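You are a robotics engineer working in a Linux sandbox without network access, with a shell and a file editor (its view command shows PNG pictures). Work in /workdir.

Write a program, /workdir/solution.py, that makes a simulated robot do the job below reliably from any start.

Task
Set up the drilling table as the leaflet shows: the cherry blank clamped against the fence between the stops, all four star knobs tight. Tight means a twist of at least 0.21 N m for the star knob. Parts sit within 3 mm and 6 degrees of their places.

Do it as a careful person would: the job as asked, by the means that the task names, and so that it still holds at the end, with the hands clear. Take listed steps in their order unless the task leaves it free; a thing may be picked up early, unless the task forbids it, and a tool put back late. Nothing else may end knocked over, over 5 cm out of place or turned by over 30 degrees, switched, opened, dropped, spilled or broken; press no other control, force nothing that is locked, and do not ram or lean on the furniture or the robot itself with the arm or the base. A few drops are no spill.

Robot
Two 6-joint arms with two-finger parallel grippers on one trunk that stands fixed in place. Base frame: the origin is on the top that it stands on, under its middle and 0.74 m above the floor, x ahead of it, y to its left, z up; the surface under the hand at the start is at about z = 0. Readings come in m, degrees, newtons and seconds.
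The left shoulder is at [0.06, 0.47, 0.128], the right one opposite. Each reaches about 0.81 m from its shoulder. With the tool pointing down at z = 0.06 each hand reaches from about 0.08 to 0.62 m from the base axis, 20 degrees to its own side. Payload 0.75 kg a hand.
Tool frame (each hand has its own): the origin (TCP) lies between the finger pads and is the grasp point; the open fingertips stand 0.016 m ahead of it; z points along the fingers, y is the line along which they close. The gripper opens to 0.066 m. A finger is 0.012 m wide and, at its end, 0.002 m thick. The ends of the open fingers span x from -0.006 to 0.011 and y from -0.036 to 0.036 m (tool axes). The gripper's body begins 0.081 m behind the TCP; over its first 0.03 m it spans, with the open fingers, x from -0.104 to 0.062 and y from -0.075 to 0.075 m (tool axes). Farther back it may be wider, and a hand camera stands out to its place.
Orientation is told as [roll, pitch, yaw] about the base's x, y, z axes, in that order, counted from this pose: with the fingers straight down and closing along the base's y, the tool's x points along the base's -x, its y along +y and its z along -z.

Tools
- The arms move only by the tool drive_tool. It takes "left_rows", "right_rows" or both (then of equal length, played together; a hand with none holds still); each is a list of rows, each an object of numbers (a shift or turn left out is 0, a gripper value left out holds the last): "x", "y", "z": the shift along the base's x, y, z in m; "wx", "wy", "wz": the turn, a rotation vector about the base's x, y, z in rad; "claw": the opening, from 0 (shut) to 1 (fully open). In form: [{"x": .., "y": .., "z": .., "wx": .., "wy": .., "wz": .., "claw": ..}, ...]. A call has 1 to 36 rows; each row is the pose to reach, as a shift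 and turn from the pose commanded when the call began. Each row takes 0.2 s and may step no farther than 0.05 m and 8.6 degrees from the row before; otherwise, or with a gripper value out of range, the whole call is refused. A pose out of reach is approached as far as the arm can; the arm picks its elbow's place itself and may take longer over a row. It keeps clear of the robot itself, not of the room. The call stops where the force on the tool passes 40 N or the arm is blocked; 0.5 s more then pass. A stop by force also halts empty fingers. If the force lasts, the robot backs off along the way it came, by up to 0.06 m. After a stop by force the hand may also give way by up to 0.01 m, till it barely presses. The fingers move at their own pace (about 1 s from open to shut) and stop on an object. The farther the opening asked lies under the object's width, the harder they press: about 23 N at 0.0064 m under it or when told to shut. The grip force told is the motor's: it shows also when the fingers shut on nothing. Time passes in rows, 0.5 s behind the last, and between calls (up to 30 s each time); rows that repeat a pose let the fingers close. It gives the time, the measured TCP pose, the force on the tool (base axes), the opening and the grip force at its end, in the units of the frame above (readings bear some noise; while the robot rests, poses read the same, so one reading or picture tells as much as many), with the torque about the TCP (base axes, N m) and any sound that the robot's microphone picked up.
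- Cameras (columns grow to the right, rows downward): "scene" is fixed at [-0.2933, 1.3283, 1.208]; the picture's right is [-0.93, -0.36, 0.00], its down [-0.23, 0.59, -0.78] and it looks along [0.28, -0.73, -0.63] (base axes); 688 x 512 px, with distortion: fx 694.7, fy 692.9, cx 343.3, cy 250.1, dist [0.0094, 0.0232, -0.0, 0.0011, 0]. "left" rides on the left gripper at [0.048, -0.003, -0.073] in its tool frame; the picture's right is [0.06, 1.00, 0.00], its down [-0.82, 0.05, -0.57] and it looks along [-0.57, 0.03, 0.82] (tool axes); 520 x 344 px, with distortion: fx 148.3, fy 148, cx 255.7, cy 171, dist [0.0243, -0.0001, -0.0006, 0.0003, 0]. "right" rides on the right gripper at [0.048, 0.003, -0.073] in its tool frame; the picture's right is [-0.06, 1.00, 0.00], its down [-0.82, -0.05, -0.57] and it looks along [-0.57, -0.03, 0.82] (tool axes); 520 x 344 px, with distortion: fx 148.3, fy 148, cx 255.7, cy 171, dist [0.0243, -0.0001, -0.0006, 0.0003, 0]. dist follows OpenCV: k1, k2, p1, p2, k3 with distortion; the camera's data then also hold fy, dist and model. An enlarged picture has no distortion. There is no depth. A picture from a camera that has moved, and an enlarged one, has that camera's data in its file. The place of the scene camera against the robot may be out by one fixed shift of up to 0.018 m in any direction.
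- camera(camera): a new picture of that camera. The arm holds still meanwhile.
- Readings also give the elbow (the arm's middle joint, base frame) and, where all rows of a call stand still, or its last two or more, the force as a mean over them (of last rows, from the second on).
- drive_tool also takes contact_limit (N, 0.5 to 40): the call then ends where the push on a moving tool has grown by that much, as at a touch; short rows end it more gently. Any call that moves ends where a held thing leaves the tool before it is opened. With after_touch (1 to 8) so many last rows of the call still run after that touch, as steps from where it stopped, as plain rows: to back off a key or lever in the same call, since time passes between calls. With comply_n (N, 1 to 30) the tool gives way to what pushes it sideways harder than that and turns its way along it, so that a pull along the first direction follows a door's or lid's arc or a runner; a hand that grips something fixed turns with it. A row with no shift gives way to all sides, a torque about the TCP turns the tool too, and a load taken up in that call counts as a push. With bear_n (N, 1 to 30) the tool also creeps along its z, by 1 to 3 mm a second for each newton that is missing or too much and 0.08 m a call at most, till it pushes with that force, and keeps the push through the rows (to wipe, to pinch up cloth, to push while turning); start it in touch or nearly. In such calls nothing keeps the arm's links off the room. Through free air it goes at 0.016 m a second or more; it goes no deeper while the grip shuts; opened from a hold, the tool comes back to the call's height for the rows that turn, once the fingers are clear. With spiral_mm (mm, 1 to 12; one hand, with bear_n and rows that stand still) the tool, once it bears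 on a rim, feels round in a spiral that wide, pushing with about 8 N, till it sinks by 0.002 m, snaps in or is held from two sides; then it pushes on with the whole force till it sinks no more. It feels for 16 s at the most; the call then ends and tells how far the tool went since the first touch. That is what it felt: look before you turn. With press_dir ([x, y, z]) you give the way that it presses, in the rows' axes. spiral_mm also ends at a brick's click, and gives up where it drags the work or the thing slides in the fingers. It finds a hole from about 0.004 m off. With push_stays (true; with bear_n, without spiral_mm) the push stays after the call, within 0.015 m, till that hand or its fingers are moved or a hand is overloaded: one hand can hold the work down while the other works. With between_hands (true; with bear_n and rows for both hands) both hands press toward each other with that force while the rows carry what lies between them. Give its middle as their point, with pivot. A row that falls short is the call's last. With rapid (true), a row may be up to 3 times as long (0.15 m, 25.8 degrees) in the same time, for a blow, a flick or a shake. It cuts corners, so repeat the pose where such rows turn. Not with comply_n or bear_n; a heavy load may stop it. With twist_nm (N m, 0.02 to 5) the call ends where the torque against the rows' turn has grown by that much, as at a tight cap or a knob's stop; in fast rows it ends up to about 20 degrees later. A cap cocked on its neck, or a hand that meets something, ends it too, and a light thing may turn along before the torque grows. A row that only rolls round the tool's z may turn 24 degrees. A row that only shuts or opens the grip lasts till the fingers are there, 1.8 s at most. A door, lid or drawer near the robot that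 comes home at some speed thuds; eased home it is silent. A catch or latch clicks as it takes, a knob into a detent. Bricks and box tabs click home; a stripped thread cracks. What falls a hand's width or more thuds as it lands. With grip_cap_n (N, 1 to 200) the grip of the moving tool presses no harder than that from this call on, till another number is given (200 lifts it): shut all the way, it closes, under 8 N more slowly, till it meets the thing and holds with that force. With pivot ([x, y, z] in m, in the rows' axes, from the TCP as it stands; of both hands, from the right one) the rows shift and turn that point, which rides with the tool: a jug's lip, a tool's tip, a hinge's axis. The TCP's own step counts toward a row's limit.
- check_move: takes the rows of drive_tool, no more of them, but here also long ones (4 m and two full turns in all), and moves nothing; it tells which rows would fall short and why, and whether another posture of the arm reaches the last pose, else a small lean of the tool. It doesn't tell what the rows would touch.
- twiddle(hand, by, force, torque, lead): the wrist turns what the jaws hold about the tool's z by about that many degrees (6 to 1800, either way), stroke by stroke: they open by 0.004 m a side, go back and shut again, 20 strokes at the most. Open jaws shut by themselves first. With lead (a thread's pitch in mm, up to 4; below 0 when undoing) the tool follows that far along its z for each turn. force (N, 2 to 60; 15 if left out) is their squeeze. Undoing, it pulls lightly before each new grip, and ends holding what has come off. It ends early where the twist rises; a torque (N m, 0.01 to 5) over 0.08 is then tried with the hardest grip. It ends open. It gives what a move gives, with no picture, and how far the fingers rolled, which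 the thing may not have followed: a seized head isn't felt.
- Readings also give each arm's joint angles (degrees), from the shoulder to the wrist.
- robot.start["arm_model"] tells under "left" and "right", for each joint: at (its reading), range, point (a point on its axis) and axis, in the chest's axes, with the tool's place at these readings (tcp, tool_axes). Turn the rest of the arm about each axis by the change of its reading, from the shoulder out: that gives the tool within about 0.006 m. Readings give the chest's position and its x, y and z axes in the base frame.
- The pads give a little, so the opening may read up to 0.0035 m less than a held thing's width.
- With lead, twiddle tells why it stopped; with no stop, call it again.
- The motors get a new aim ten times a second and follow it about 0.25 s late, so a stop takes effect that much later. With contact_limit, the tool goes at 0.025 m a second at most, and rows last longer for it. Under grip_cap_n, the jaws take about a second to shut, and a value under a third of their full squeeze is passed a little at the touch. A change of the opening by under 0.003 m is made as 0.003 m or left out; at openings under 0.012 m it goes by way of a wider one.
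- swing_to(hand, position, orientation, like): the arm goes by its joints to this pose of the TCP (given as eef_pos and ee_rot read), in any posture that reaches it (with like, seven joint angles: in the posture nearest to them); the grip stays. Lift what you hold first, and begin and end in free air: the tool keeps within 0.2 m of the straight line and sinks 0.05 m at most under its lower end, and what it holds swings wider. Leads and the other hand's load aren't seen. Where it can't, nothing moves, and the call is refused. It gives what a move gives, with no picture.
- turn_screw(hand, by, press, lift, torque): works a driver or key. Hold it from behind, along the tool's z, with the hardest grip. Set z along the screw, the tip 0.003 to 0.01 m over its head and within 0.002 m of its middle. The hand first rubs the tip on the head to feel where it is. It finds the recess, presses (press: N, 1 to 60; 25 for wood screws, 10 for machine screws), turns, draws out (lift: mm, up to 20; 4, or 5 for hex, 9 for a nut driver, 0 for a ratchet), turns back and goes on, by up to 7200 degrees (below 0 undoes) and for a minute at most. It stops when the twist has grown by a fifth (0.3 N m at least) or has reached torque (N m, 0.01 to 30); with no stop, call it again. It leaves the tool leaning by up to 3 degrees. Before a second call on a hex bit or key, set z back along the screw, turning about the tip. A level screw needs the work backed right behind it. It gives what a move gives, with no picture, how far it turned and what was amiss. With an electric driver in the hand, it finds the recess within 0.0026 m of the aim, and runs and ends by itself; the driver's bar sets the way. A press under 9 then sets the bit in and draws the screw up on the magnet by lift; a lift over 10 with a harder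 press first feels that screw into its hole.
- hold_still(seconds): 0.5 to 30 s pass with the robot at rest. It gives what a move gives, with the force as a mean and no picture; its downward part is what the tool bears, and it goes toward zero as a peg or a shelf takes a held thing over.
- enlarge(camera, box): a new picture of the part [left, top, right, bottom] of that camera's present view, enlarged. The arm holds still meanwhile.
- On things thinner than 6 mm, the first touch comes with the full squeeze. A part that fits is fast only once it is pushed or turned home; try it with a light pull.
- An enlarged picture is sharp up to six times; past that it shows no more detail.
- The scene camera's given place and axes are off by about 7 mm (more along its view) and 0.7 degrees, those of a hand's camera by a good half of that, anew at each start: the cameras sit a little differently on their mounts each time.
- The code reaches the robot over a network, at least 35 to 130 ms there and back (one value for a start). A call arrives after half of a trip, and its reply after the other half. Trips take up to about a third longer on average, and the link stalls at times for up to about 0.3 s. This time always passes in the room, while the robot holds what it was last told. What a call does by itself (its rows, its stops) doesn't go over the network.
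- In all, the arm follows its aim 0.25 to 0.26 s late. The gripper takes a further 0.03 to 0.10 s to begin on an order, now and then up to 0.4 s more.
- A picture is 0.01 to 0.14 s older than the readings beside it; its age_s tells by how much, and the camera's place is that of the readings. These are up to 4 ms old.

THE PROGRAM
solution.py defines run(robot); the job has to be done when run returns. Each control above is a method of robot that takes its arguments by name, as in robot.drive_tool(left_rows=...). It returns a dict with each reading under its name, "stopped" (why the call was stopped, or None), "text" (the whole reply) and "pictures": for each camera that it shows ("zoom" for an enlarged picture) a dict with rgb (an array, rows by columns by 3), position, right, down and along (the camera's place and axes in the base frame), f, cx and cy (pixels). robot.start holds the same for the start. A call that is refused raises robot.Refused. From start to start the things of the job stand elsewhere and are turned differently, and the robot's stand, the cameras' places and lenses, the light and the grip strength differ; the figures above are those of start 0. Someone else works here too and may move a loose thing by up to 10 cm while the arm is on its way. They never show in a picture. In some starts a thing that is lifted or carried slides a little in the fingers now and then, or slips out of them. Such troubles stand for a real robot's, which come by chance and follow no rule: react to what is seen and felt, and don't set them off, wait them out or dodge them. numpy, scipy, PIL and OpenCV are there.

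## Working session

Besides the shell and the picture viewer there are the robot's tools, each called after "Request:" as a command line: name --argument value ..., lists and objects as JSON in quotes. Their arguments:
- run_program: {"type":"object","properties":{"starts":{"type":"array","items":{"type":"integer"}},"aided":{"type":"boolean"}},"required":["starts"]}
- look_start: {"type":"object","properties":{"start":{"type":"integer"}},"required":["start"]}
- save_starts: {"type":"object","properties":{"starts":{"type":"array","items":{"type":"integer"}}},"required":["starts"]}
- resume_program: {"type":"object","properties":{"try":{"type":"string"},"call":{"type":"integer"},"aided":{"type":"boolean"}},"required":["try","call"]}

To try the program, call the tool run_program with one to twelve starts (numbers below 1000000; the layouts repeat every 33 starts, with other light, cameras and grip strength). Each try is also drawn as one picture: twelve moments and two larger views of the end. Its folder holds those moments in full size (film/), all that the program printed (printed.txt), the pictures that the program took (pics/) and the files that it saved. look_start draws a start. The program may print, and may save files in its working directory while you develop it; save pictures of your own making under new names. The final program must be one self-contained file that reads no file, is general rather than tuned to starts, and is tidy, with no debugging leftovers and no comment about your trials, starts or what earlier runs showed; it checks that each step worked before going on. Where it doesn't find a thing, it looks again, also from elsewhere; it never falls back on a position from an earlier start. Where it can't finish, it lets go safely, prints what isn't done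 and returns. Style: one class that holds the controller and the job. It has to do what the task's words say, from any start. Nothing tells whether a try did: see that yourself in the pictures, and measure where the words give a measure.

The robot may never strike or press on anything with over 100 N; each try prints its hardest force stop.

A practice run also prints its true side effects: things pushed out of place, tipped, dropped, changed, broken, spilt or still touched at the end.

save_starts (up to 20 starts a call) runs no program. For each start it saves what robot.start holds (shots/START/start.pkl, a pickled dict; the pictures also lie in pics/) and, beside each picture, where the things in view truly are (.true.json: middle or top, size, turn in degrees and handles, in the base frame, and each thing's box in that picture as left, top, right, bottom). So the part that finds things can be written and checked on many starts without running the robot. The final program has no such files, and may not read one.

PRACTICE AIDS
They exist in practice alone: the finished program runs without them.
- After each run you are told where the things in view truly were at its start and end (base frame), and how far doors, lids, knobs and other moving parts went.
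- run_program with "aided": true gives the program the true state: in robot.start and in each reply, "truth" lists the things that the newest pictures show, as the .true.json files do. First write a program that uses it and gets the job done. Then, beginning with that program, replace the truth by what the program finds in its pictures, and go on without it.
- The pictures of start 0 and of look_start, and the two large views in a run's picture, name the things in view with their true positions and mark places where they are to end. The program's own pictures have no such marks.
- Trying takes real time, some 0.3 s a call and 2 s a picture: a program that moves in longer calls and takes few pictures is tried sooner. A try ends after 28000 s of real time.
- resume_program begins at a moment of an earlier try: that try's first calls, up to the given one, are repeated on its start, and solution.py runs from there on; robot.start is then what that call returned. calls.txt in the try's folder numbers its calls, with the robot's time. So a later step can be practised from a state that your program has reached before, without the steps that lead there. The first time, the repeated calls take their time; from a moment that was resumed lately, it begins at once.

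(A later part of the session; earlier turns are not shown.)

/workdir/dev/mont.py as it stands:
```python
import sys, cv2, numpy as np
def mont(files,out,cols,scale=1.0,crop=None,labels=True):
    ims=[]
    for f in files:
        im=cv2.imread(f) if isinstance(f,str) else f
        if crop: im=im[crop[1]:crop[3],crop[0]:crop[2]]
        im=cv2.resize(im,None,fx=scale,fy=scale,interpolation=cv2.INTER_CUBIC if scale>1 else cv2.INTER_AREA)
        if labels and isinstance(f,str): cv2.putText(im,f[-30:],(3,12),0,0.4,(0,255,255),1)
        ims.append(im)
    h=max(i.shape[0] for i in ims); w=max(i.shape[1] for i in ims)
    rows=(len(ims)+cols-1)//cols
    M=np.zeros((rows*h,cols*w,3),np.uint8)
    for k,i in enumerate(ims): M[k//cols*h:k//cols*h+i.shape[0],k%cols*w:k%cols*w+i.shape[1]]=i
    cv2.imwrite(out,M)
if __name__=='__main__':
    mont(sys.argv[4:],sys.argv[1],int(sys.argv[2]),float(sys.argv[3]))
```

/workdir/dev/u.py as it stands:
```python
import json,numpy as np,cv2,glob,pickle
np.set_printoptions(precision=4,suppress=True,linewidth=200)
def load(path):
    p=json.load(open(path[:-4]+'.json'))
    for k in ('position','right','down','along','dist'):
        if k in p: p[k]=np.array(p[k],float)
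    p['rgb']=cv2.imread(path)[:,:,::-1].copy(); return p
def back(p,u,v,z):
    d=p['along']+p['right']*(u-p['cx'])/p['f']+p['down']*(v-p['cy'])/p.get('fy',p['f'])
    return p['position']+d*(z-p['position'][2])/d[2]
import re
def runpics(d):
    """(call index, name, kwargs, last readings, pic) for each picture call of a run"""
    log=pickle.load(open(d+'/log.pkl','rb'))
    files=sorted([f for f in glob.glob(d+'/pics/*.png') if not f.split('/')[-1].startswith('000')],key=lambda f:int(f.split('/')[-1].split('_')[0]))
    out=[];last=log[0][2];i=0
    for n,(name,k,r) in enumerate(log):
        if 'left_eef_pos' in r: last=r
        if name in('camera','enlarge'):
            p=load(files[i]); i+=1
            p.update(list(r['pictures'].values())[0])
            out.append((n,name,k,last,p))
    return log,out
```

```bash
cd /workdir; cat src/50_pick.py; echo ------; cat dev/harness.py dev/trace.py dev/x4.py; echo -----; cat dev/replay.py
```

```text
    # ------------------------------------------------------------ choosing grips

    def options(self, model, poses, rise, without=None):
        """For each arm and grip, the least effort with which it holds the part at one of these poses."""
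        others, found = self.things(without) + [(STAND, np.eye(4))], {}
        for number, grip in enumerate(grips(model)):
            points = hand_points(grip.opening)
            for arm in self.arms:
                cost, pose = min(((effort(arm, pose @ grip.tool, rise, points, others), pose) for pose in poses),
                                 key=lambda pair: pair[0])
                if cost < np.inf:
                    found[arm.name, number] = Record(cost=cost, arm=arm, grip=grip, tool=pose @ grip.tool)
        return found

    def resting_places(self, model):
        """Free places within the reach of both arms, where a part can wait for a new grip."""
        places = [self.table @ flat(x * MM, y * MM, yaw * DEG, z * MM) @ shift(*-model.middle * (1, 1, 0))
                  for x, y, z in ((-65, 0, TOP), (-165, 0, 0), (-165, 90, 0), (-165, -90, 0))
                  for yaw in range(0, 360 // model.symmetry, 30)]
        others = self.things() + [(STAND, np.eye(4))]
        return [pose for pose in places if clearance(carry(raised(pose, 20 * MM), model.points), others) > 12 * MM
                and clearance(carry(raised(pose, 5 * MM), model.points), others) > 4 * MM]

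    def plan(self, seat, parts):
        """The easiest way to get one of these parts to the seat, if need be by way of a resting place."""
        model = seat.model
        ends = self.options(model, seat.poses, seat.entry + 6 * MM)
        starts = [(part, self.options(model, alike(model, part.pose), 45 * MM, part)) for part in parts]

        def best(ends, extra, via):
            return [Record(cost=start.cost + ends[key].cost + extra, part=part, take=start, via=via)
                    for part, options in starts for key, start in options.items() if key in ends]

        plans = best(ends, 0.0, None)
        if min((plan.cost for plan in plans), default=np.inf) > 14:
            for pose in self.resting_places(model):
                rests = self.options(model, alike(model, pose), 45 * MM)
                onward = min((rests[key].cost + ends[key].cost for key in rests if key in ends), default=np.inf)
                plans += best(rests, onward + 5, pose)
        return min((plan for plan in plans if plan.cost < np.inf), key=lambda plan: plan.cost, default=None)

    # ------------------------------------------------------------ picking up

    def views_of(self, arm, model, pose):
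        """A wide and a close view of a part; where the table is near, it places the hand first."""
        wide = self.picture(arm)
        views = [wide, self.close_up(arm, wide, carry(pose, model.corners))]
        if np.all(np.abs(carry(inverse(self.table), pose[:3, 3])[:2]) < TABLE.corners.max(0)[:2]):
            self.sight_table(arm, views)
        return views

    def examine(self, arm, part):
        """Measures a loose part from close by; tells whether it is there."""
        fit = identify(self.views_of(arm, part.model, part.pose), part.model, part.pose,
                       doubt_of((4, 4, 2), (1.5, 1.5, 4)), self.things(part))
        if fit.share > 0.45:
            part.pose = fit.pose
        return fit.share > 0.45

    def check_grip(self, arm, views=None):
        """Measures how the part lies in the fingers; tells whether it is still there."""
        part, tool = arm.held, self.pose(arm)
        if abs(arm.opening - arm.width) > 7 * MM:
            return False
        views = views or self.views_of(arm, part.model, tool @ arm.grip)
        tool = self.pose(arm)
        fit = match(views, [(part.model, tool @ arm.grip)], tool @ shift(*PAD) @ shift(z=-6 * MM),
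                    doubt_of((3, 1, 3), (1.5, 6, 2)), self.things(part), 0.65)
        if fit.share > 0.35:
            arm.grip = inverse(tool) @ fit.move @ tool @ arm.grip
        return fit.share > 0.35

    def pick(self, plan):
        """Goes to the part, looks at it again and lifts it; tells whether the hand holds it."""
        part, arm, grip = plan.part, plan.take.arm, plan.take.grip
        lift = 22 * MM + part.model.top * MM - carry(grip.tool, PAD)[2]
        if not self.travel(arm, withdrawn(plan.take.tool, lift), opening=grip.opening):
            return False
        if not self.examine(arm, part):
            self.survey()
            return False
        tool = min((pose @ grip.tool for pose in alike(part.model, part.pose)),
                   key=lambda pose: norm(gap(pose, plan.take.tool)[3:]))
        change = gap(plan.take.tool, tool)
        if norm(change[:3]) > 12 * MM or norm(change[3:]) > 12 * DEG:
            return False
        self.straight(arm, withdrawn(tool, lift - 12 * MM))
        self.straight(arm, tool)
        if norm(gap(self.pose(arm), tool)[:3]) > 2.5 * MM:
            self.straight(arm, tool)
        if norm(gap(self.pose(arm), tool)[:3]) < 6 * MM:
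            self.claw(arm, 0.0)
            arm.held, arm.width, arm.grip = part, grip.width, inverse(grip.tool)
            if abs(arm.opening - grip.width) < 7 * MM:
                self.straight(arm, withdrawn(tool, 35 * MM))
                if self.check_grip(arm):
                    return True
                if abs(arm.opening - grip.width) < 7 * MM:
                    self.straight(arm, tool)
            arm.held = None
            self.claw(arm, grip.opening)
        self.straight(arm, withdrawn(tool, lift))
        return False

    # ------------------------------------------------------------ putting down

    def held_pose(self, arm):
        return self.pose(arm) @ arm.grip

    def bring(self, arm, pose, **options):
        """Moves the held part to this pose."""
        return self.straight(arm, pose @ inverse(arm.grip), **options)

    def approach(self, arm, seat):
        """Carries the held part to just above the seat, by sight; gives the pose that it is to sink to."""
        points, others = hand_points(arm.width + 10 * MM), self.things(arm.held)
        goal = min(seat.poses, key=lambda pose: effort(arm, pose @ inverse(arm.grip), seat.entry + 6 * MM, points, others))
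        if not self.travel(arm, raised(goal, seat.entry + 8 * MM) @ inverse(arm.grip)):
            return None
        for _ in range(2):
            if not self.check_grip(arm):
                return None
            self.bring(arm, raised(goal, seat.entry + 5 * MM))
        return goal

    def sink(self, arm, goal):
        """Lowers the held part to the goal, feeling around wherever it is held up; tells whether it got there."""
        nudges = 0
        while nudges < 16:
            height = gap(goal, self.held_pose(arm))[2]
            angle, size = 2.4 * nudges, 0.45 * np.sqrt(nudges)
            aim = goal @ flat(*(size * MM * np.array([np.cos(angle), np.sin(angle)])), size * np.cos(1.7 * angle) * DEG)
            self.bring(arm, raised(aim, max(height - 7 * MM, -3 * MM)), touching=True)
            left = gap(goal, self.held_pose(arm))[2]
            if left < 1.5 * MM and height < 4 * MM:
                return True
            nudges = 0 if height - left > 3 * MM else nudges + 1
        return False

    def let_go(self, arm):
        """Eases the hand's push, opens the fingers and draws them off the part."""
        part, tool = arm.held, self.pose(arm)
        part.pose, arm.held = tool @ arm.grip, None
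        self.straight(arm, tool)
        self.claw(arm, arm.width + 10 * MM)
        self.straight(arm, withdrawn(tool, 22 * MM + part.pose[2, 3] + part.model.top * MM - carry(tool, PAD)[2]))
------


# ---- development harness
import pickle, time, traceback
class Spy:
    def __init__(s, robot):
        s.robot=robot; s.Refused=robot.Refused; s.start=robot.start; s.log=[('start',{},s.strip(robot.start))]; s.truth=robot.start.get('truth')
    def strip(s,r):
        r=dict(r); r['pictures']={k:{a:b for a,b in v.items() if a!='rgb'} for k,v in r.get('pictures',{}).items()}; return r
    def __getattr__(s,name):
        f=getattr(s.robot,name)
        def g(**k):
            try: r=f(**k)
            except s.Refused as e:
                s.log.append((name,k,{'refused':str(e)})); raise
            s.log.append((name,k,s.strip(r))); return r
        return g
    def save(s): pickle.dump(s.log,open('log.pkl','wb'))
def run(robot):
    spy=Spy(robot); t=time.process_time()
    try: experiment(spy)
    except Exception: traceback.print_exc()
    finally: spy.save(); print('cpu %.0f calls %d'%(time.process_time()-t,len(spy.log)))
OUT=open('trace.txt','w')
def T(*a): print(*a,file=OUT,flush=True)
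def v6(g): return ' '.join('%.1f'%x for x in np.asarray(g)/np.r_[[MM]*3,[DEG]*3])
def instrument(job,spy):
    g=globals(); m0=g['match']; depth=[0]
    def match(views,bodies,frame,doubt,others=(),*a,**k):
        f=m0(views,bodies,frame,doubt,others,*a,**k)
        if not getattr(job,'quiet',0): T(' '*depth[0]+'m',len(spy.log)-1,getattr(bodies[0][0],'name','fingers'),'%.2f'%f.share,f.count,v6(to_vector(inverse(frame)@f.move@frame)))
        return f
    g['match']=match; i0=g['identify']; last=[None]
    def identify(*a,**k): last[0]=i0(*a,**k); return last[0]
    g['identify']=identify
    def wrap_(name,quiet=False,post=None):
        f=getattr(job,name)
        def w(*a,**k):
            n=len(spy.log); job.quiet=getattr(job,'quiet',0)+quiet; depth[0]+=1
            try: r=f(*a,**k)
            finally: job.quiet-=quiet; depth[0]-=1
            if not job.quiet: T(' '*depth[0]+name,'%d-%d'%(n,len(spy.log)-1),post(r,*a,**k) if post else r if isinstance(r,(bool,np.bool_,type(None))) else '..')
            return r
        setattr(job,name,w)
    def mv(r,arm,goal,*a,**k):
        R=job.readings
        return '%s %s z%.1f err %s F %s %s'%(r,arm.name[0],goal[2,3]/MM,v6(gap(goal,job.pose(arm))),np.round(R[arm.name+'_force']).astype(int).tolist(),R['stopped'] or '')+''.join(' SOUND %s'%R[k] for k in R if 'sound' in k or 'heard' in k)
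    def pl(r,seat,*a):
        if r is None: return 'none'
        t=r.take.tool
        return '%s cost %.1f %s at %s slant %.0f via %s'%(seat.model.name,r.cost,r.take.arm.name,(t[:3,3]/MM).round().tolist(),np.degrees(np.arccos(-t[2,2]*0.999999)),None if r.via is None else (r.via[:3,3]/MM).round().tolist())
    for n in ('find_fingers','find_table','calibrate','park'): wrap_(n,True)
    wrap_('survey',True,lambda r:[p.model.name.split()[-1] for p in job.parts if not p.fitted])
    wrap_('examine',True,lambda r,arm,p:'%s %s %.2f %s'%(r,p.model.name,last[0].share,v6(to_vector(p.pose))))
    wrap_('straight',post=mv); wrap_('travel',post=mv); wrap_('plan',post=pl)
    wrap_('claw',post=lambda r,arm,o:'%.1f -> %.1f %s N'%(o/MM,arm.opening/MM,job.readings[arm.name+'_finger_force']))
    for n in ('pick','approach','sink','let_go','check_grip','install','screw','push_blank','verify','spin'):
        if hasattr(job,n): wrap_(n)
def experiment(robot):
    job=DrillingTableJob(robot); instrument(job,robot); views=[]
    for arm in job.arms:
        ok=job.find_fingers(arm),job.find_table(arm),job.calibrate(arm)
    job.survey()
    def seat(model,x,y,z,entry): return Record(model=model,poses=alike(model,job.table@shift(x*MM,y*MM,z*MM)),entry=entry*MM)
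    def put(s,fn=None):
        for _ in range(6):
            plan=job.plan(s,[p for p in job.parts if p.model is s.model and not p.fitted])
            if not plan or not job.pick(plan): continue
            arm=plan.take.arm
            t=s if plan.via is None else Record(model=s.model,poses=alike(s.model,plan.via),entry=0)
            goal=job.approach(arm,t)
            if goal is None: arm.held=None; job.claw(arm,0.066); job.survey(); continue
            if fn and plan.via is None: fn(arm,goal)
            else: job.sink(arm,goal); job.check_grip(arm); T('HELD',v6(gap(goal,job.held_pose(arm))))
            job.let_go(arm); job.examine(arm,plan.part); T('LEFT',v6(gap(goal,plan.part.pose)))
            if plan.via is None: plan.part.fitted=True; return
    def knob(arm,goal):
        for i in range(4):
            h=gap(goal,job.held_pose(arm))[2]
            job.bring(arm,raised(goal,h-0.007),touching=True); T('knob at',v6(gap(goal,job.held_pose(arm))))
        job.check_grip(arm); T('knob at',v6(gap(goal,job.held_pose(arm))))
        job.straight(arm,raised(job.pose(arm),-0.002),touching=True)
        for by in (360,1800,1800,1800):
            r=robot.twiddle(hand=arm.name,by=by,lead=1.25,torque=0.3); job.readings=r; job.update(arm); arm.slack=play(arm,arm.joints)[0]
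            T('TWIDDLE',r['time_s'],{k:v for k,v in r.items() if not k.startswith(('left','right','chest','text','truth','pictures'))}); T('hand at',v6(gap(goal,job.held_pose(arm))),arm.opening)
            v=job.views_of(arm,KNOB,raised(goal,0.006)); f=identify(v,KNOB,raised(goal,0.006),doubt_of((1,1,6),(2,2,6)),job.things(arm.held)); T('seen',f.share,v6(gap(goal,f.pose)))
            T('truth',[t for t in robot.log[-2][2].get('truth',[]) if 'knob' in t['name'] and t['centre'][2]>0.03])
    put(seat(FENCE,70,0,30,58.2))
    s=seat(KNOB,70,-70,75,13.2); s.poses=[s.poses[0]@turn(Z,a*DEG) for a in range(0,360,15)]; put(s,knob)
    put(seat(RISER,-45,-70,25,53.4)); put(seat(CLAMP,-45,-70,49,29.4))
    s=seat(KNOB,-45,-70,65,13.4); s.poses=[s.poses[0]@turn(Z,a*DEG) for a in range(0,360,15)]; put(s,knob)
    job.park(job.busy)
-----
import sys,glob,os; sys.path.insert(0,'/workdir/dev')
from u import *
from mont import mont
import time
class End(BaseException): pass
class Replay:
    class Refused(Exception): pass
    def __init__(s,d):
        s.d=d; s.log0=pickle.load(open(d+'/log.pkl','rb')); s.i=0; s.log=s.log0[:1]
        fs=sorted([f for f in glob.glob(d+'/pics/*.png')],key=lambda f:int(f.split('/')[-1].split('_')[0]))
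        s.start=s.log0[0][2]; rest=[f for f in fs if not f.split('/')[-1].startswith('000')]
        need=[n for n,(name,k,r) in enumerate(s.log0) if n and r.get('pictures')]
        s.files=dict(zip(need[::-1],rest[::-1])) if len(rest)>=len(need) else dict(zip(need,rest))
    def __getattr__(s,name):
        def g(**k):
            s.i+=1
            if s.i>=len(s.log0): raise End('log ended')
            n,kk,r=s.log0[s.i]; s.log.append(s.log0[s.i])
            if n!=name: raise End(f'diverged at {s.i}: {name} vs {n}')
            if 'refused' in r: raise s.Refused(r['refused'])
            if s.i in s.files:
                r=dict(r); c=list(r['pictures'])[0]; r['pictures']={c:dict(r['pictures'][c],rgb=cv2.imread(s.files[s.i])[:,:,::-1].copy())}
            return r
        return g
def load_run(d,current=False):
    ns={'__name__':'prog'}; f='/workdir/solution.py' if current else d+'/solution.py'
    exec(compile(open(f).read(),f,'exec'),ns); return ns
def drawer(ns):
    def draw(view,bodies=(),others=(),scale=1,gamma=0.7,im=None,text=None):
        if im is None: im=cv2.resize((255*np.clip(view.rgb[:,:,::-1]/255,0,1)**gamma).astype(np.uint8),None,fx=scale,fy=scale,interpolation=cv2.INTER_CUBIC)
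        if bodies:
            e=ns['visible_edges'](view,bodies,others)
            if len(e.points):
                pl,st=ns['edge_peaks'](view,e,3); v=(st*np.exp(-.5*(pl/.8)**2)).max(1)
                for p,x in zip(e.pixels,v): cv2.circle(im,tuple(int(round(a*16)) for a in (p+.5)*scale-.5),14,(0,255,0) if x>.3 else (0,0,255),-1,cv2.LINE_AA,4)
        if text: cv2.putText(im,text,(3,14),0,0.5,(0,255,255),1)
        return im
    return draw
def matches(d,lo=0,hi=10**9,names=None,current=False):
    """replays a run and draws the best match() of each model at each call between lo and hi"""
    ns=load_run(d,current); R=Replay(d); draw=drawer(ns); m0=ns['match']; best={}
    def match(views,bodies,frame,doubt,others=(),*a,**k):
        if R.i>hi: raise End('hi')
        f=m0(views,bodies,frame,doubt,others,*a,**k); nm=getattr(bodies[0][0],'name','fingers')
        if R.i>=lo and (names is None or any(n in nm for n in names)) and f.share>best.get((R.i,nm),(-1,))[0]:
            t=f'{R.i} {nm} {f.share:.2f} n{f.count}'
            best[R.i,nm]=(f.share,[draw(v,[(m,f.move@p) for m,p in bodies],others,text=t) for v in views])
        return f
    ns['match']=match
    try: ns['experiment'](R) if 'experiment' in ns else ns['run'](R)
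    except End as e: print(e)
    return [im for k in best for im in best[k][1]]
if __name__=='__main__':
    os.chdir('/tmp')
    ims=matches('/workdir/runs/'+sys.argv[1],int(sys.argv[2]),int(sys.argv[3]),sys.argv[4].split(',') if len(sys.argv)>4 else None)
    if ims: mont(ims[:12],'/workdir/v/m1.png',2 if len(ims)<5 else 3 if len(ims)<10 else 4,1.3 if len(ims)<3 else 1.0 if len(ims)<10 else 0.85)
```

View /workdir/start0/pics/000_scene.png

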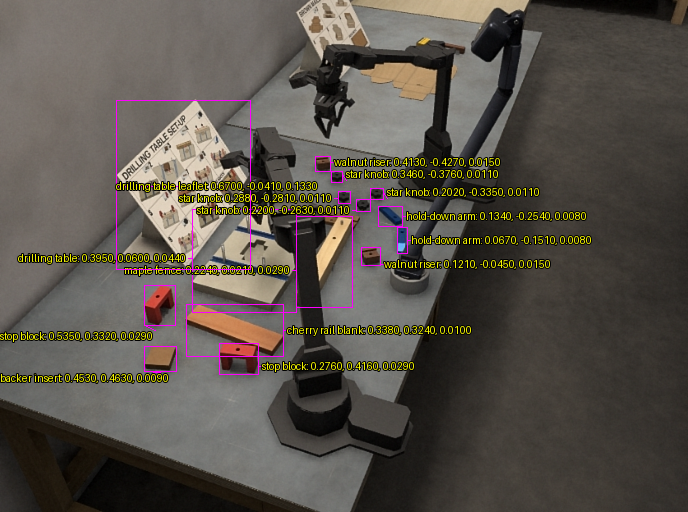

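```bash
cd /workdir; ls -t v | head -40; ls runs/016_start1 | head; grep -v straight runs/016_start1/trace.txt | cut -c1-260 | tail -90
```

```text
m1.png
m2.png
b_knob.png
b_arm.png
b_table.png
b_blank.png
b_insert.png
b_fence.png
b_stop.png
b_riser.png
calls.txt
film
film.png
log.pkl
pics
printed.txt
solution.py
trace.txt
pick 189-197 True
 travel 198-198 True r z105.7 err 0.8 5.3 5.4 0.7 0.2 -0.2 F [16, 22, 3] 
  m 200 drilling table 0.81 626 -0.4 1.6 -1.1 0.1 -0.1 0.6
  m 200 hold-down arm 0.65 321 -0.2 0.2 -1.4 0.4 1.7 0.2
 check_grip 199-200 True
  m 203 drilling table 0.80 595 -0.3 -0.2 0.2 0.1 -0.0 0.1
  m 203 hold-down arm 0.59 331 -0.1 -0.3 0.3 -1.0 -0.1 -0.0
 check_grip 202-203 True
approach 198-204 ..
sink 205-209 True
 m 211 drilling table 0.72 551 -0.2 -0.7 0.5 -0.1 0.1 0.1
 m 211 hold-down arm 0.61 328 0.4 0.0 -0.5 -1.0 -1.0 0.0
check_grip 210-211 True
HELD -0.5 -0.9 0.7 -0.7 1.1 0.2
 claw 213-213 32.0 -> 31.5 0.0 N
let_go 212-214 None
examine 215-216 True hold-down arm 0.71 340.9 -10.5 49.0 -0.8 1.6 0.1
LEFT -0.4 -0.7 0.0 -0.8 1.6 0.1
plan 217-216 star knob cost 0.8 right at [321.0, -267.0, 24.0] slant 0 via None
 travel 217-217 True r z58.7 err -1.4 -3.3 -2.5 -0.1 -0.5 0.1 F [1, 2, 6] 
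 examine 218-219 True star knob 0.59 321.1 -265.3 -0.9 -0.1 1.6 31.1
 claw 222-222 0.0 -> 37.0 24.8 N
  m 225 star knob 0.32 179 0.3 -0.1 -0.4 0.1 -14.9 1.2
 check_grip 224-225 False
 claw 227-227 47.0 -> 46.9 0.0 N
pick 217-228 False
plan 229-228 star knob cost 0.8 right at [264.0, -408.0, 25.0] slant 0 via None
 travel 229-229 True r z59.4 err 1.0 0.5 -0.3 -0.1 -0.5 0.4 F [2, 0, 6] 
 examine 230-231 True star knob 0.59 264.0 -407.2 -2.7 -0.3 2.0 27.4
 claw 235-235 0.0 -> 37.0 24.7 N
  m 238 star knob 0.59 216 -0.9 -0.4 -0.6 -0.0 0.1 -0.2
 check_grip 237-238 True
pick 229-238 True
 travel 239-239 True r z110.8 err -2.8 0.8 14.0 1.0 -0.4 -0.1 F [8, 14, 4] 
  m 241 drilling table 0.80 424 3.2 0.5 -1.7 -0.2 0.0 0.5
  m 241 star knob 0.60 208 0.1 0.1 -0.0 0.0 -3.6 -0.0
 check_grip 240-241 True
  m 244 drilling table 0.86 364 -0.2 0.3 1.0 0.0 -0.1 0.1
  m 244 star knob 0.55 215 -0.0 -0.1 -0.6 -1.2 3.6 -0.8
 check_grip 243-244 True
approach 239-245 ..
knob at 0.5 -0.8 14.2 0.8 -0.7 0.1
knob at -0.8 -0.8 8.3 0.4 -0.2 0.3
knob at -0.8 -0.7 8.2 0.4 -0.2 0.2
knob at -0.7 -0.7 8.2 0.4 -0.1 0.2
 m 251 drilling table 0.85 358 -0.1 -0.0 0.5 0.1 -0.0 0.0
 m 251 star knob 0.50 215 -0.1 0.0 -0.3 -0.5 2.5 0.1
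check_grip 250-251 True
knob at -1.3 -1.3 8.9 -1.4 1.7 0.0
TWIDDLE 550.4 {'stopped': 'the force on the tool changed by as much as was asked; the commanded pose is now the measured one', 'time_s': 550.4, 'fingers rolled': 151.0, 'strokes': 3}
hand at -0.5 0.6 48.4 6.4 2.2 -175.0 0.066
m 255 drilling table 0.91 357 0.9 -1.2 0.5 -0.1 -0.2 -0.1
m 255 star knob 0.63 201 0.6 -0.1 2.4 0.1 -2.0 -28.9
m 255 star knob 0.67 201 0.9 -0.3 3.6 0.5 1.4 15.6
m 255 star knob 0.67 201 0.8 -0.5 3.6 0.6 1.4 0.6
m 255 star knob 0.67 201 0.6 -0.7 3.6 0.8 1.3 -14.3
seen 0.6731217268099097 0.4 0.6 9.6 -1.2 1.0 30.6
truth [{'name': 'star knob', 'centre': [0.345, -0.013, 0.083], 'size': [0.033, 0.038, 0.021], 'yaw': -31.0, 'tilt': 0, 'foot_top_z': [0.072, 0.093]}, {'name': 'star knob', 'centre': [0.46, -0.016, 0.093], 'size': [0.033, 0.038, 0.021], 'yaw': -138.0, 'tilt': 0
TWIDDLE 555.4 {'stopped': 'the jaws are shut, and hold nothing', 'time_s': 555.4, 'fingers rolled': 0.0, 'strokes': 0}
hand at 0.9 0.4 49.1 6.3 2.9 -175.2 0.0
m 258 drilling table 0.91 267 0.2 -0.1 -0.1 -0.0 0.0 -0.1
m 258 star knob 0.62 157 1.1 -0.3 4.0 0.5 1.8 30.4
m 258 star knob 0.62 157 1.0 -0.6 4.0 0.6 1.7 15.5
m 258 star knob 0.62 157 0.8 -0.8 4.0 0.8 1.7 0.5
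m 258 star knob 0.63 157 0.6 -1.0 4.0 0.9 1.6 -14.4
seen 0.6301329734514324 0.7 0.5 10.0 -1.5 1.2 30.6
truth [{'name': 'star knob', 'centre': [0.345, -0.013, 0.083], 'size': [0.033, 0.038, 0.021], 'yaw': -31.0, 'tilt': 0, 'foot_top_z': [0.072, 0.093]}, {'name': 'star knob', 'centre': [0.46, -0.016, 0.093], 'size': [0.033, 0.038, 0.021], 'yaw': -138.0, 'tilt': 0
TWIDDLE 558.4 {'stopped': 'the jaws are shut, and hold nothing', 'time_s': 558.4, 'fingers rolled': 0.0, 'strokes': 0}
hand at 0.7 -0.0 48.5 6.2 2.9 -175.3 0.0
m 261 drilling table 0.91 270 0.0 -0.1 0.0 -0.1 0.0 -0.0
m 261 star knob 0.62 158 1.1 -0.4 3.9 0.4 1.9 30.4
m 261 star knob 0.63 158 0.9 -0.6 3.9 0.5 1.8 15.5
m 261 star knob 0.63 158 0.7 -0.9 3.8 0.7 1.8 0.6
m 261 star knob 0.63 158 0.4 -1.0 3.9 0.8 1.8 -14.4
seen 0.6279526245126876 0.8 0.4 9.9 -1.7 1.1 30.6
truth [{'name': 'star knob', 'centre': [0.345, -0.013, 0.083], 'size': [0.033, 0.038, 0.021], 'yaw': -31.0, 'tilt': 0, 'foot_top_z': [0.072, 0.093]}, {'name': 'star knob', 'centre': [0.46, -0.016, 0.093], 'size': [0.033, 0.038, 0.021], 'yaw': -138.0, 'tilt': 0
TWIDDLE 561.4 {'stopped': 'the jaws are shut, and hold nothing', 'time_s': 561.4, 'fingers rolled': 0.0, 'strokes': 0}
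hand at 0.5 -0.4 47.8 6.1 2.7 -175.3 0.0
m 264 drilling table 0.90 270 -0.3 -0.0 0.4 -0.1 -0.1 -0.0
m 264 star knob 0.62 154 1.1 -0.4 3.8 -0.8 1.7 -29.3
m 264 star knob 0.61 158 1.0 -0.6 3.8 0.6 1.7 15.4
m 264 star knob 0.61 158 0.7 -0.9 3.8 0.8 1.7 0.5
m 264 star knob 0.61 158 0.5 -1.0 3.8 0.9 1.6 -14.4
seen 0.6180124619914582 0.8 0.4 9.8 -1.9 0.2 -29.3
truth [{'name': 'star knob', 'centre': [0.345, -0.013, 0.083], 'size': [0.033, 0.038, 0.021], 'yaw': -31.0, 'tilt': 0, 'foot_top_z': [0.072, 0.093]}, {'name': 'star knob', 'centre': [0.46, -0.016, 0.093], 'size': [0.033, 0.038, 0.021], 'yaw': -138.0, 'tilt': 0
 claw 266-266 43.0 -> 42.6 0.2 N
let_go 265-267 None
examine 268-269 False star knob 0.20 342.0 -10.0 113.2 5.2 -0.4 -115.4
LEFT 0.6 -0.2 48.2 6.0 2.8 -175.3
park 270-270 None
```

```bash
cd /workdir; ls v | head -80; ls pics | head -20; ls shots | head -50; cat runs/016_start1/printed.txt | tail -20; grep -n twiddle runs/016_start1/calls.txt | cut -c1-400
```

```text
b_arm.png
b_blank.png
b_fence.png
b_insert.png
b_knob.png
b_riser.png
b_stop.png
b_table.png
m1.png
m2.png
0
1
10
11
12
13
14
15
16
17
18
19
2
20
21
22
23
24
25
26
27
28
29
3
30
31
32
4
5
6
7
8
9
cpu 47 calls 271
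137:137 283.3 s twiddle
140:140 310.5 s twiddle
143:143 338.8 s twiddle
146:146 388.4 s twiddle
253:253 550.4 s twiddle
256:256 555.4 s twiddle
259:259 558.4 s twiddle
262:262 561.4 s twiddle
```

```bash
cd /workdir; python3 - <<'E'
import pickle
L=pickle.load(open('runs/016_start1/log.pkl','rb'))
for i,(n,k,r) in enumerate(L):
    if n=='twiddle':
        print(i,k); print(r['text'][:1500]); print()
E
```

```text
137 {'hand': 'right', 'by': 360, 'lead': 1.25, 'torque': 0.3}
time_s: 283.3
left_eef_pos: [0.2772, 0.4411, 0.2359]
left_ee_rot: [0.6, -2.1, 1.2]
left_force: [2.7, -1.1, 0.9]
left_moment: [-0.02, -0.03, 0.0]
left_grip_width: 0.0497
left_finger_force: 0.0
left_joint angles: [8.4, -27.8, 0.0, 115.1, -0.9, 90.8, 9.5]
left_elbow: [-0.0259, 0.4829, 0.4209]
right_eef_pos: [0.4558, -0.0148, 0.0989]
right_ee_rot: [2.9, 23.6, -125.4]
right_force: [9.5, 10.7, 2.2]
right_moment: [-0.06, -0.01, -0.01]
right_grip_width: 0.066
right_finger_force: 0.1
right_joint angles: [49.3, 36.7, 0.0, 63.2, -0.9, 56.3, 175.6]
right_elbow: [0.208, -0.298, 0.333]
chest position: [0.0002, 0.0001, 0.1281]
chest axes: [[1.0, 0.0, 0.0], [0.0, 1.0, 0.0], [0.0, 0.0, 1.0]]
stopped: the force on the tool changed by as much as was asked; the commanded pose is now the measured one
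fingers rolled: 152.0
strokes: 4

140 {'hand': 'right', 'by': 1800, 'lead': 1.25, 'torque': 0.3}
time_s: 310.5
left_eef_pos: [0.2769, 0.4412, 0.2359]
left_ee_rot: [0.6, -2.1, 1.2]
left_force: [-0.7, -0.2, -0.2]
left_moment: [0.06, 0.07, 0.01]
left_grip_width: 0.0497
left_finger_force: 0.0
left_joint angles: [8.4, -27.9, 0.0, 115.1, -0.9, 90.8, 9.5]
left_elbow: [-0.0268, 0.483, 0.4211]
right_eef_pos: [0.4568, -0.0176, 0.0977]
right_ee_rot: [0.8, 23.4, -127.0]
right_force: [6.5, 9.8, 4.3]
right_moment: [-0.4, 0.07, -0.01]
right_grip_width: 0.0373
right_finger_force: 14.8
right_joint angles: [48.4, 36.7, 0.0, 63.4, 1.2, 56.5, 175.1]
right_elbow: [0.211, -0.3, 0.3329]
chest position: [0.0002, 0.0001, 0.1281]
chest axes: [[1.0, 0.0, 0.0], [0.0, 1.0, 0.0], [0.0, 0.0, 1.0]]
fingers rolled: 3.0
strokes: 3
stopped: the arm has no room for the strokes

143 {'hand': 'right', 'by': 1800, 'lead': 1.25, 'torque': 0.3}
time_s: 338.8
left_eef_pos: [0.2775, 0.4411, 0.2363]
left_ee_rot: [0.6, -2.2, 1.2]
left_force: [-0.2, -0.4, 0.3]
left_moment: [0.03, 0.0, 0.02]
left_grip_width: 0.0497
left_finger_force: 0.0
left_joint angles: [8.4, -27.9, 0.0, 115.0, -0.9, 90.8, 9.5]
left_elbow: [-0.0268, 0.483, 0.4211]
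right_eef_pos: [0.4565, -0.0181, 0.0962]
right_ee_rot: [-0.5, 23.4, -128.1]
right_force: [-0.4, 3.8, 0.0]
right_moment: [-0.2, -0.16, 0.03]
right_grip_width: 0.0373
right_finger_force: 13.5
right_joint angles: [48.1, 36.6, 0.0, 63.7, 2.4, 56.3, 175.1]
right_elbow: [0.2121, -0.3012, 0.333]
chest position: [0.0002, 0.0001, 0.1281]
chest axes: [[1.0, 0.0, 0.0], [0.0, 1.0, 0.0], [0.0, 0.0, 1.0]]
fingers rolled: 3.0
strokes: 3
stopped: the arm has no room for the strokes

146 {'hand': 'right', 'by': 1800, 'lead': 1.25, 'torque': 0.3}
time_s: 388.4
left_eef_pos: [0.2776, 0.4411, 0.2361]
left_ee_rot: [0.6, -2.2, 1.2]
left_force: [-0.1, -0.5, 0.5]
left_moment: [0.0, 0.0, 0.01]
left_grip_width: 0.0497
left_finger_force: 0.1
left_joint angles: [8.4, -27.8, 0.0, 115.0, -0.9, 90.8, 9.5]
left_elbow: [-0.0261, 0.483, 0.4209]
right_eef_pos: [0.4544, -0.0277, 0.0931]
right_ee_rot: [-7.2, 20.2, -134.1]
right_force: [10.4, 11.4, 1.6]
right_moment: [-0.05, -0.04, 0.04]
right_grip_width: 0.066
right_finger_force: 0.1
right_joint angles: [45.8, 37.0, 0.0, 63.1, 8.4, 59.9, 175.6]
right_elbow: [0.2188, -0.3062, 0.3319]
chest position: [0.0002, 0.0001, 0.1281]
chest axes: [[1.0, 0.0, 0.0], [0.0, 1.0, 0.0], [0.0, 0.0, 1.0]]
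stopped: the force on the tool changed by as much as was asked; the commanded pose is now the measured one
fingers rolled: 2.0
strokes: 2

253 {'hand': 'right', 'by': 360, 'lead': 1.25, 'torque': 0.3}
time_s: 550.4
left_eef_pos: [0.2776, 0.4411, 0.2361]
left_ee_rot: [0.6, -2.2, 1.2]
left_force: [-0.5, -0.6, -0.4]
left_moment: [-0.02, -0.01, -0.01]
left_grip_width: 0.0497
left_finger_force: 0.0
left_joint angles: [8.4, -27.8, 0.0, 115.0, -0.9, 90.8, 9.5]
left_elbow: [-0.0261, 0.483, 0.4209]
right_eef_pos: [0.3416, -0.0136, 0.1371]
right_ee_rot: [1.1, 1.1, -116.4]
right_force: [-9.8, -16.3, -6.0]
right_moment: [0.25, -0.21, 0.04]
right_grip_width: 0.066
right_finger_force: 0.0
right_joint angles: [58.7, 38.3, 0.0, 49.8, -1.0, 90.7, 175.0]
right_elbow: [0.1811, -0.2708, 0.3271]
chest position: [0.0002, 0.0001, 0.1281]
chest axes: [[1.0, 0.0, 0.0], [0.0, 1.0, 0.0], [0.0, 0.0, 1.0]]
stopped: the force on the tool changed by as much as was asked; the commanded pose is now the measured one
fingers rolled: 151.0
strokes: 3

256 {'hand': 'right', 'by': 1800, 'lead': 1.25, 'torque': 0.3}
time_s: 555.4
left_eef_pos: [0.2776, 0.4411, 0.2361]
left_ee_rot: [0.6, -2.2, 1.2]
left_force: [-0.9, 0.5, -0.2]
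left_mean force: [-0.18, 0.08, -0.06]
left_moment: [0.0, 0.0, -0.04]
left_grip_width: 0.0497
left_finger_force: 0.0
left_joint angles: [8.4, -27.8, 0.0, 115.0, -0.9, 90.8, 9.5]
left_elbow: [-0.0261, 0.483, 0.4209]
right_eef_pos: [0.3425, -0.0127, 0.1373]
right_ee_rot: [0.9, 1.3, -116.6]
right_force: [6.1, 10.8, 4.4]
right_mean force: [7.04, 11.25, 5.17]
right_moment: [-0.22, 0.24, -0.04]
right_grip_width: 0.0
right_finger_force: 0.1
right_joint angles: [58.6, 38.3, 0.0, 49.8, -0.8, 90.5, 175.2]
right_elbow: [0.1811, -0.2708, 0.3271]
chest position: [0.0002, 0.0001, 0.1281]
chest axes: [[1.0, 0.0, 0.0], [0.0, 1.0, 0.0], [0.0, 0.0, 1.0]]
fingers rolled: 0.0
strokes: 0
stopped: the jaws are shut, and hold nothing

259 {'hand': 'right', 'by': 1800, 'lead': 1.25, 'torque': 0.3}
time_s: 558.4
left_eef_pos: [0.2776, 0.4411, 0.2361]
left_ee_rot: [0.6, -2.2, 1.2]
left_force: [-0.3, 0.3, -0.5]
left_mean force: [-0.2, 0.22, 0.24]
left_moment: [0.05, 0.02, -0.01]
left_grip_width: 0.0497
left_finger_force: 0.2
left_joint angles: [8.4, -27.8, 0.0, 115.0, -0.9, 90.8, 9.5]
left_elbow: [-0.0261, 0.483, 0.4209]
right_eef_pos: [0.3424, -0.0129, 0.1368]
right_ee_rot: [0.9, 1.3, -116.6]
right_force: [4.6, 8.6, 3.0]
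right_mean force: [5.31, 8.37, 3.82]
right_moment: [-0.19, 0.18, 0.0]
right_grip_width: 0.0
right_finger_force: 0.1
right_joint angles: [58.6, 38.3, 0.0, 49.9, -0.8, 90.5, 175.2]
right_elbow: [0.1811, -0.2708, 0.3271]
chest position: [0.0002, 0.0001, 0.1281]
chest axes: [[1.0, 0.0, 0.0], [0.0, 1.0, 0.0], [0.0, 0.0, 1.0]]
fingers rolled: 0.0
strokes: 0
stopped: the jaws are shut, and hold nothing

262 {'hand': 'right', 'by': 1800, 'lead': 1.25, 'torque': 0.3}
time_s: 561.4
left_eef_pos: [0.2776, 0.4411, 0.2361]
left_ee_rot: [0.6, -2.2, 1.2]
left_force: [0.0, -0.2, -0.2]
left_mean force: [-0.06, 0.04, -0.04]
left_moment: [-0.01, 0.0, 0.03]
left_grip_width: 0.0497
left_finger_force: 0.0
left_joint angles: [8.4, -27.8, 0.0, 115.0, -0.9, 90.8, 9.5]
left_elbow: [-0.0261, 0.483, 0.4209]
right_eef_pos: [0.3422, -0.0132, 0.1361]
right_ee_rot: [1.0, 1.2, -116.6]
right_force: [3.8, 5.3, 3.0]
right_mean force: [3.86, 6.11, 2.95]
right_moment: [-0.16, 0.19, -0.01]
right_grip_width: 0.0
right_finger_force: 0.1
right_joint angles: [58.6, 38.3, 0.0, 49.9, -0.8, 90.4, 175.2]
right_elbow: [0.1811, -0.2708, 0.3271]
chest position: [0.0002, 0.0001, 0.1281]
chest axes: [[1.0, 0.0, 0.0], [0.0, 1.0, 0.0], [0.0, 0.0, 1.0]]
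fingers rolled: 0.0
strokes: 0
stopped: the jaws are shut, and hold nothing
```

```bash
cd /workdir; cp runs/016_start1/solution.py /tmp/sol16.py; timeout 500 python3 dev/replay.py 016_start1 231 238 knob
```

```text
hi
```

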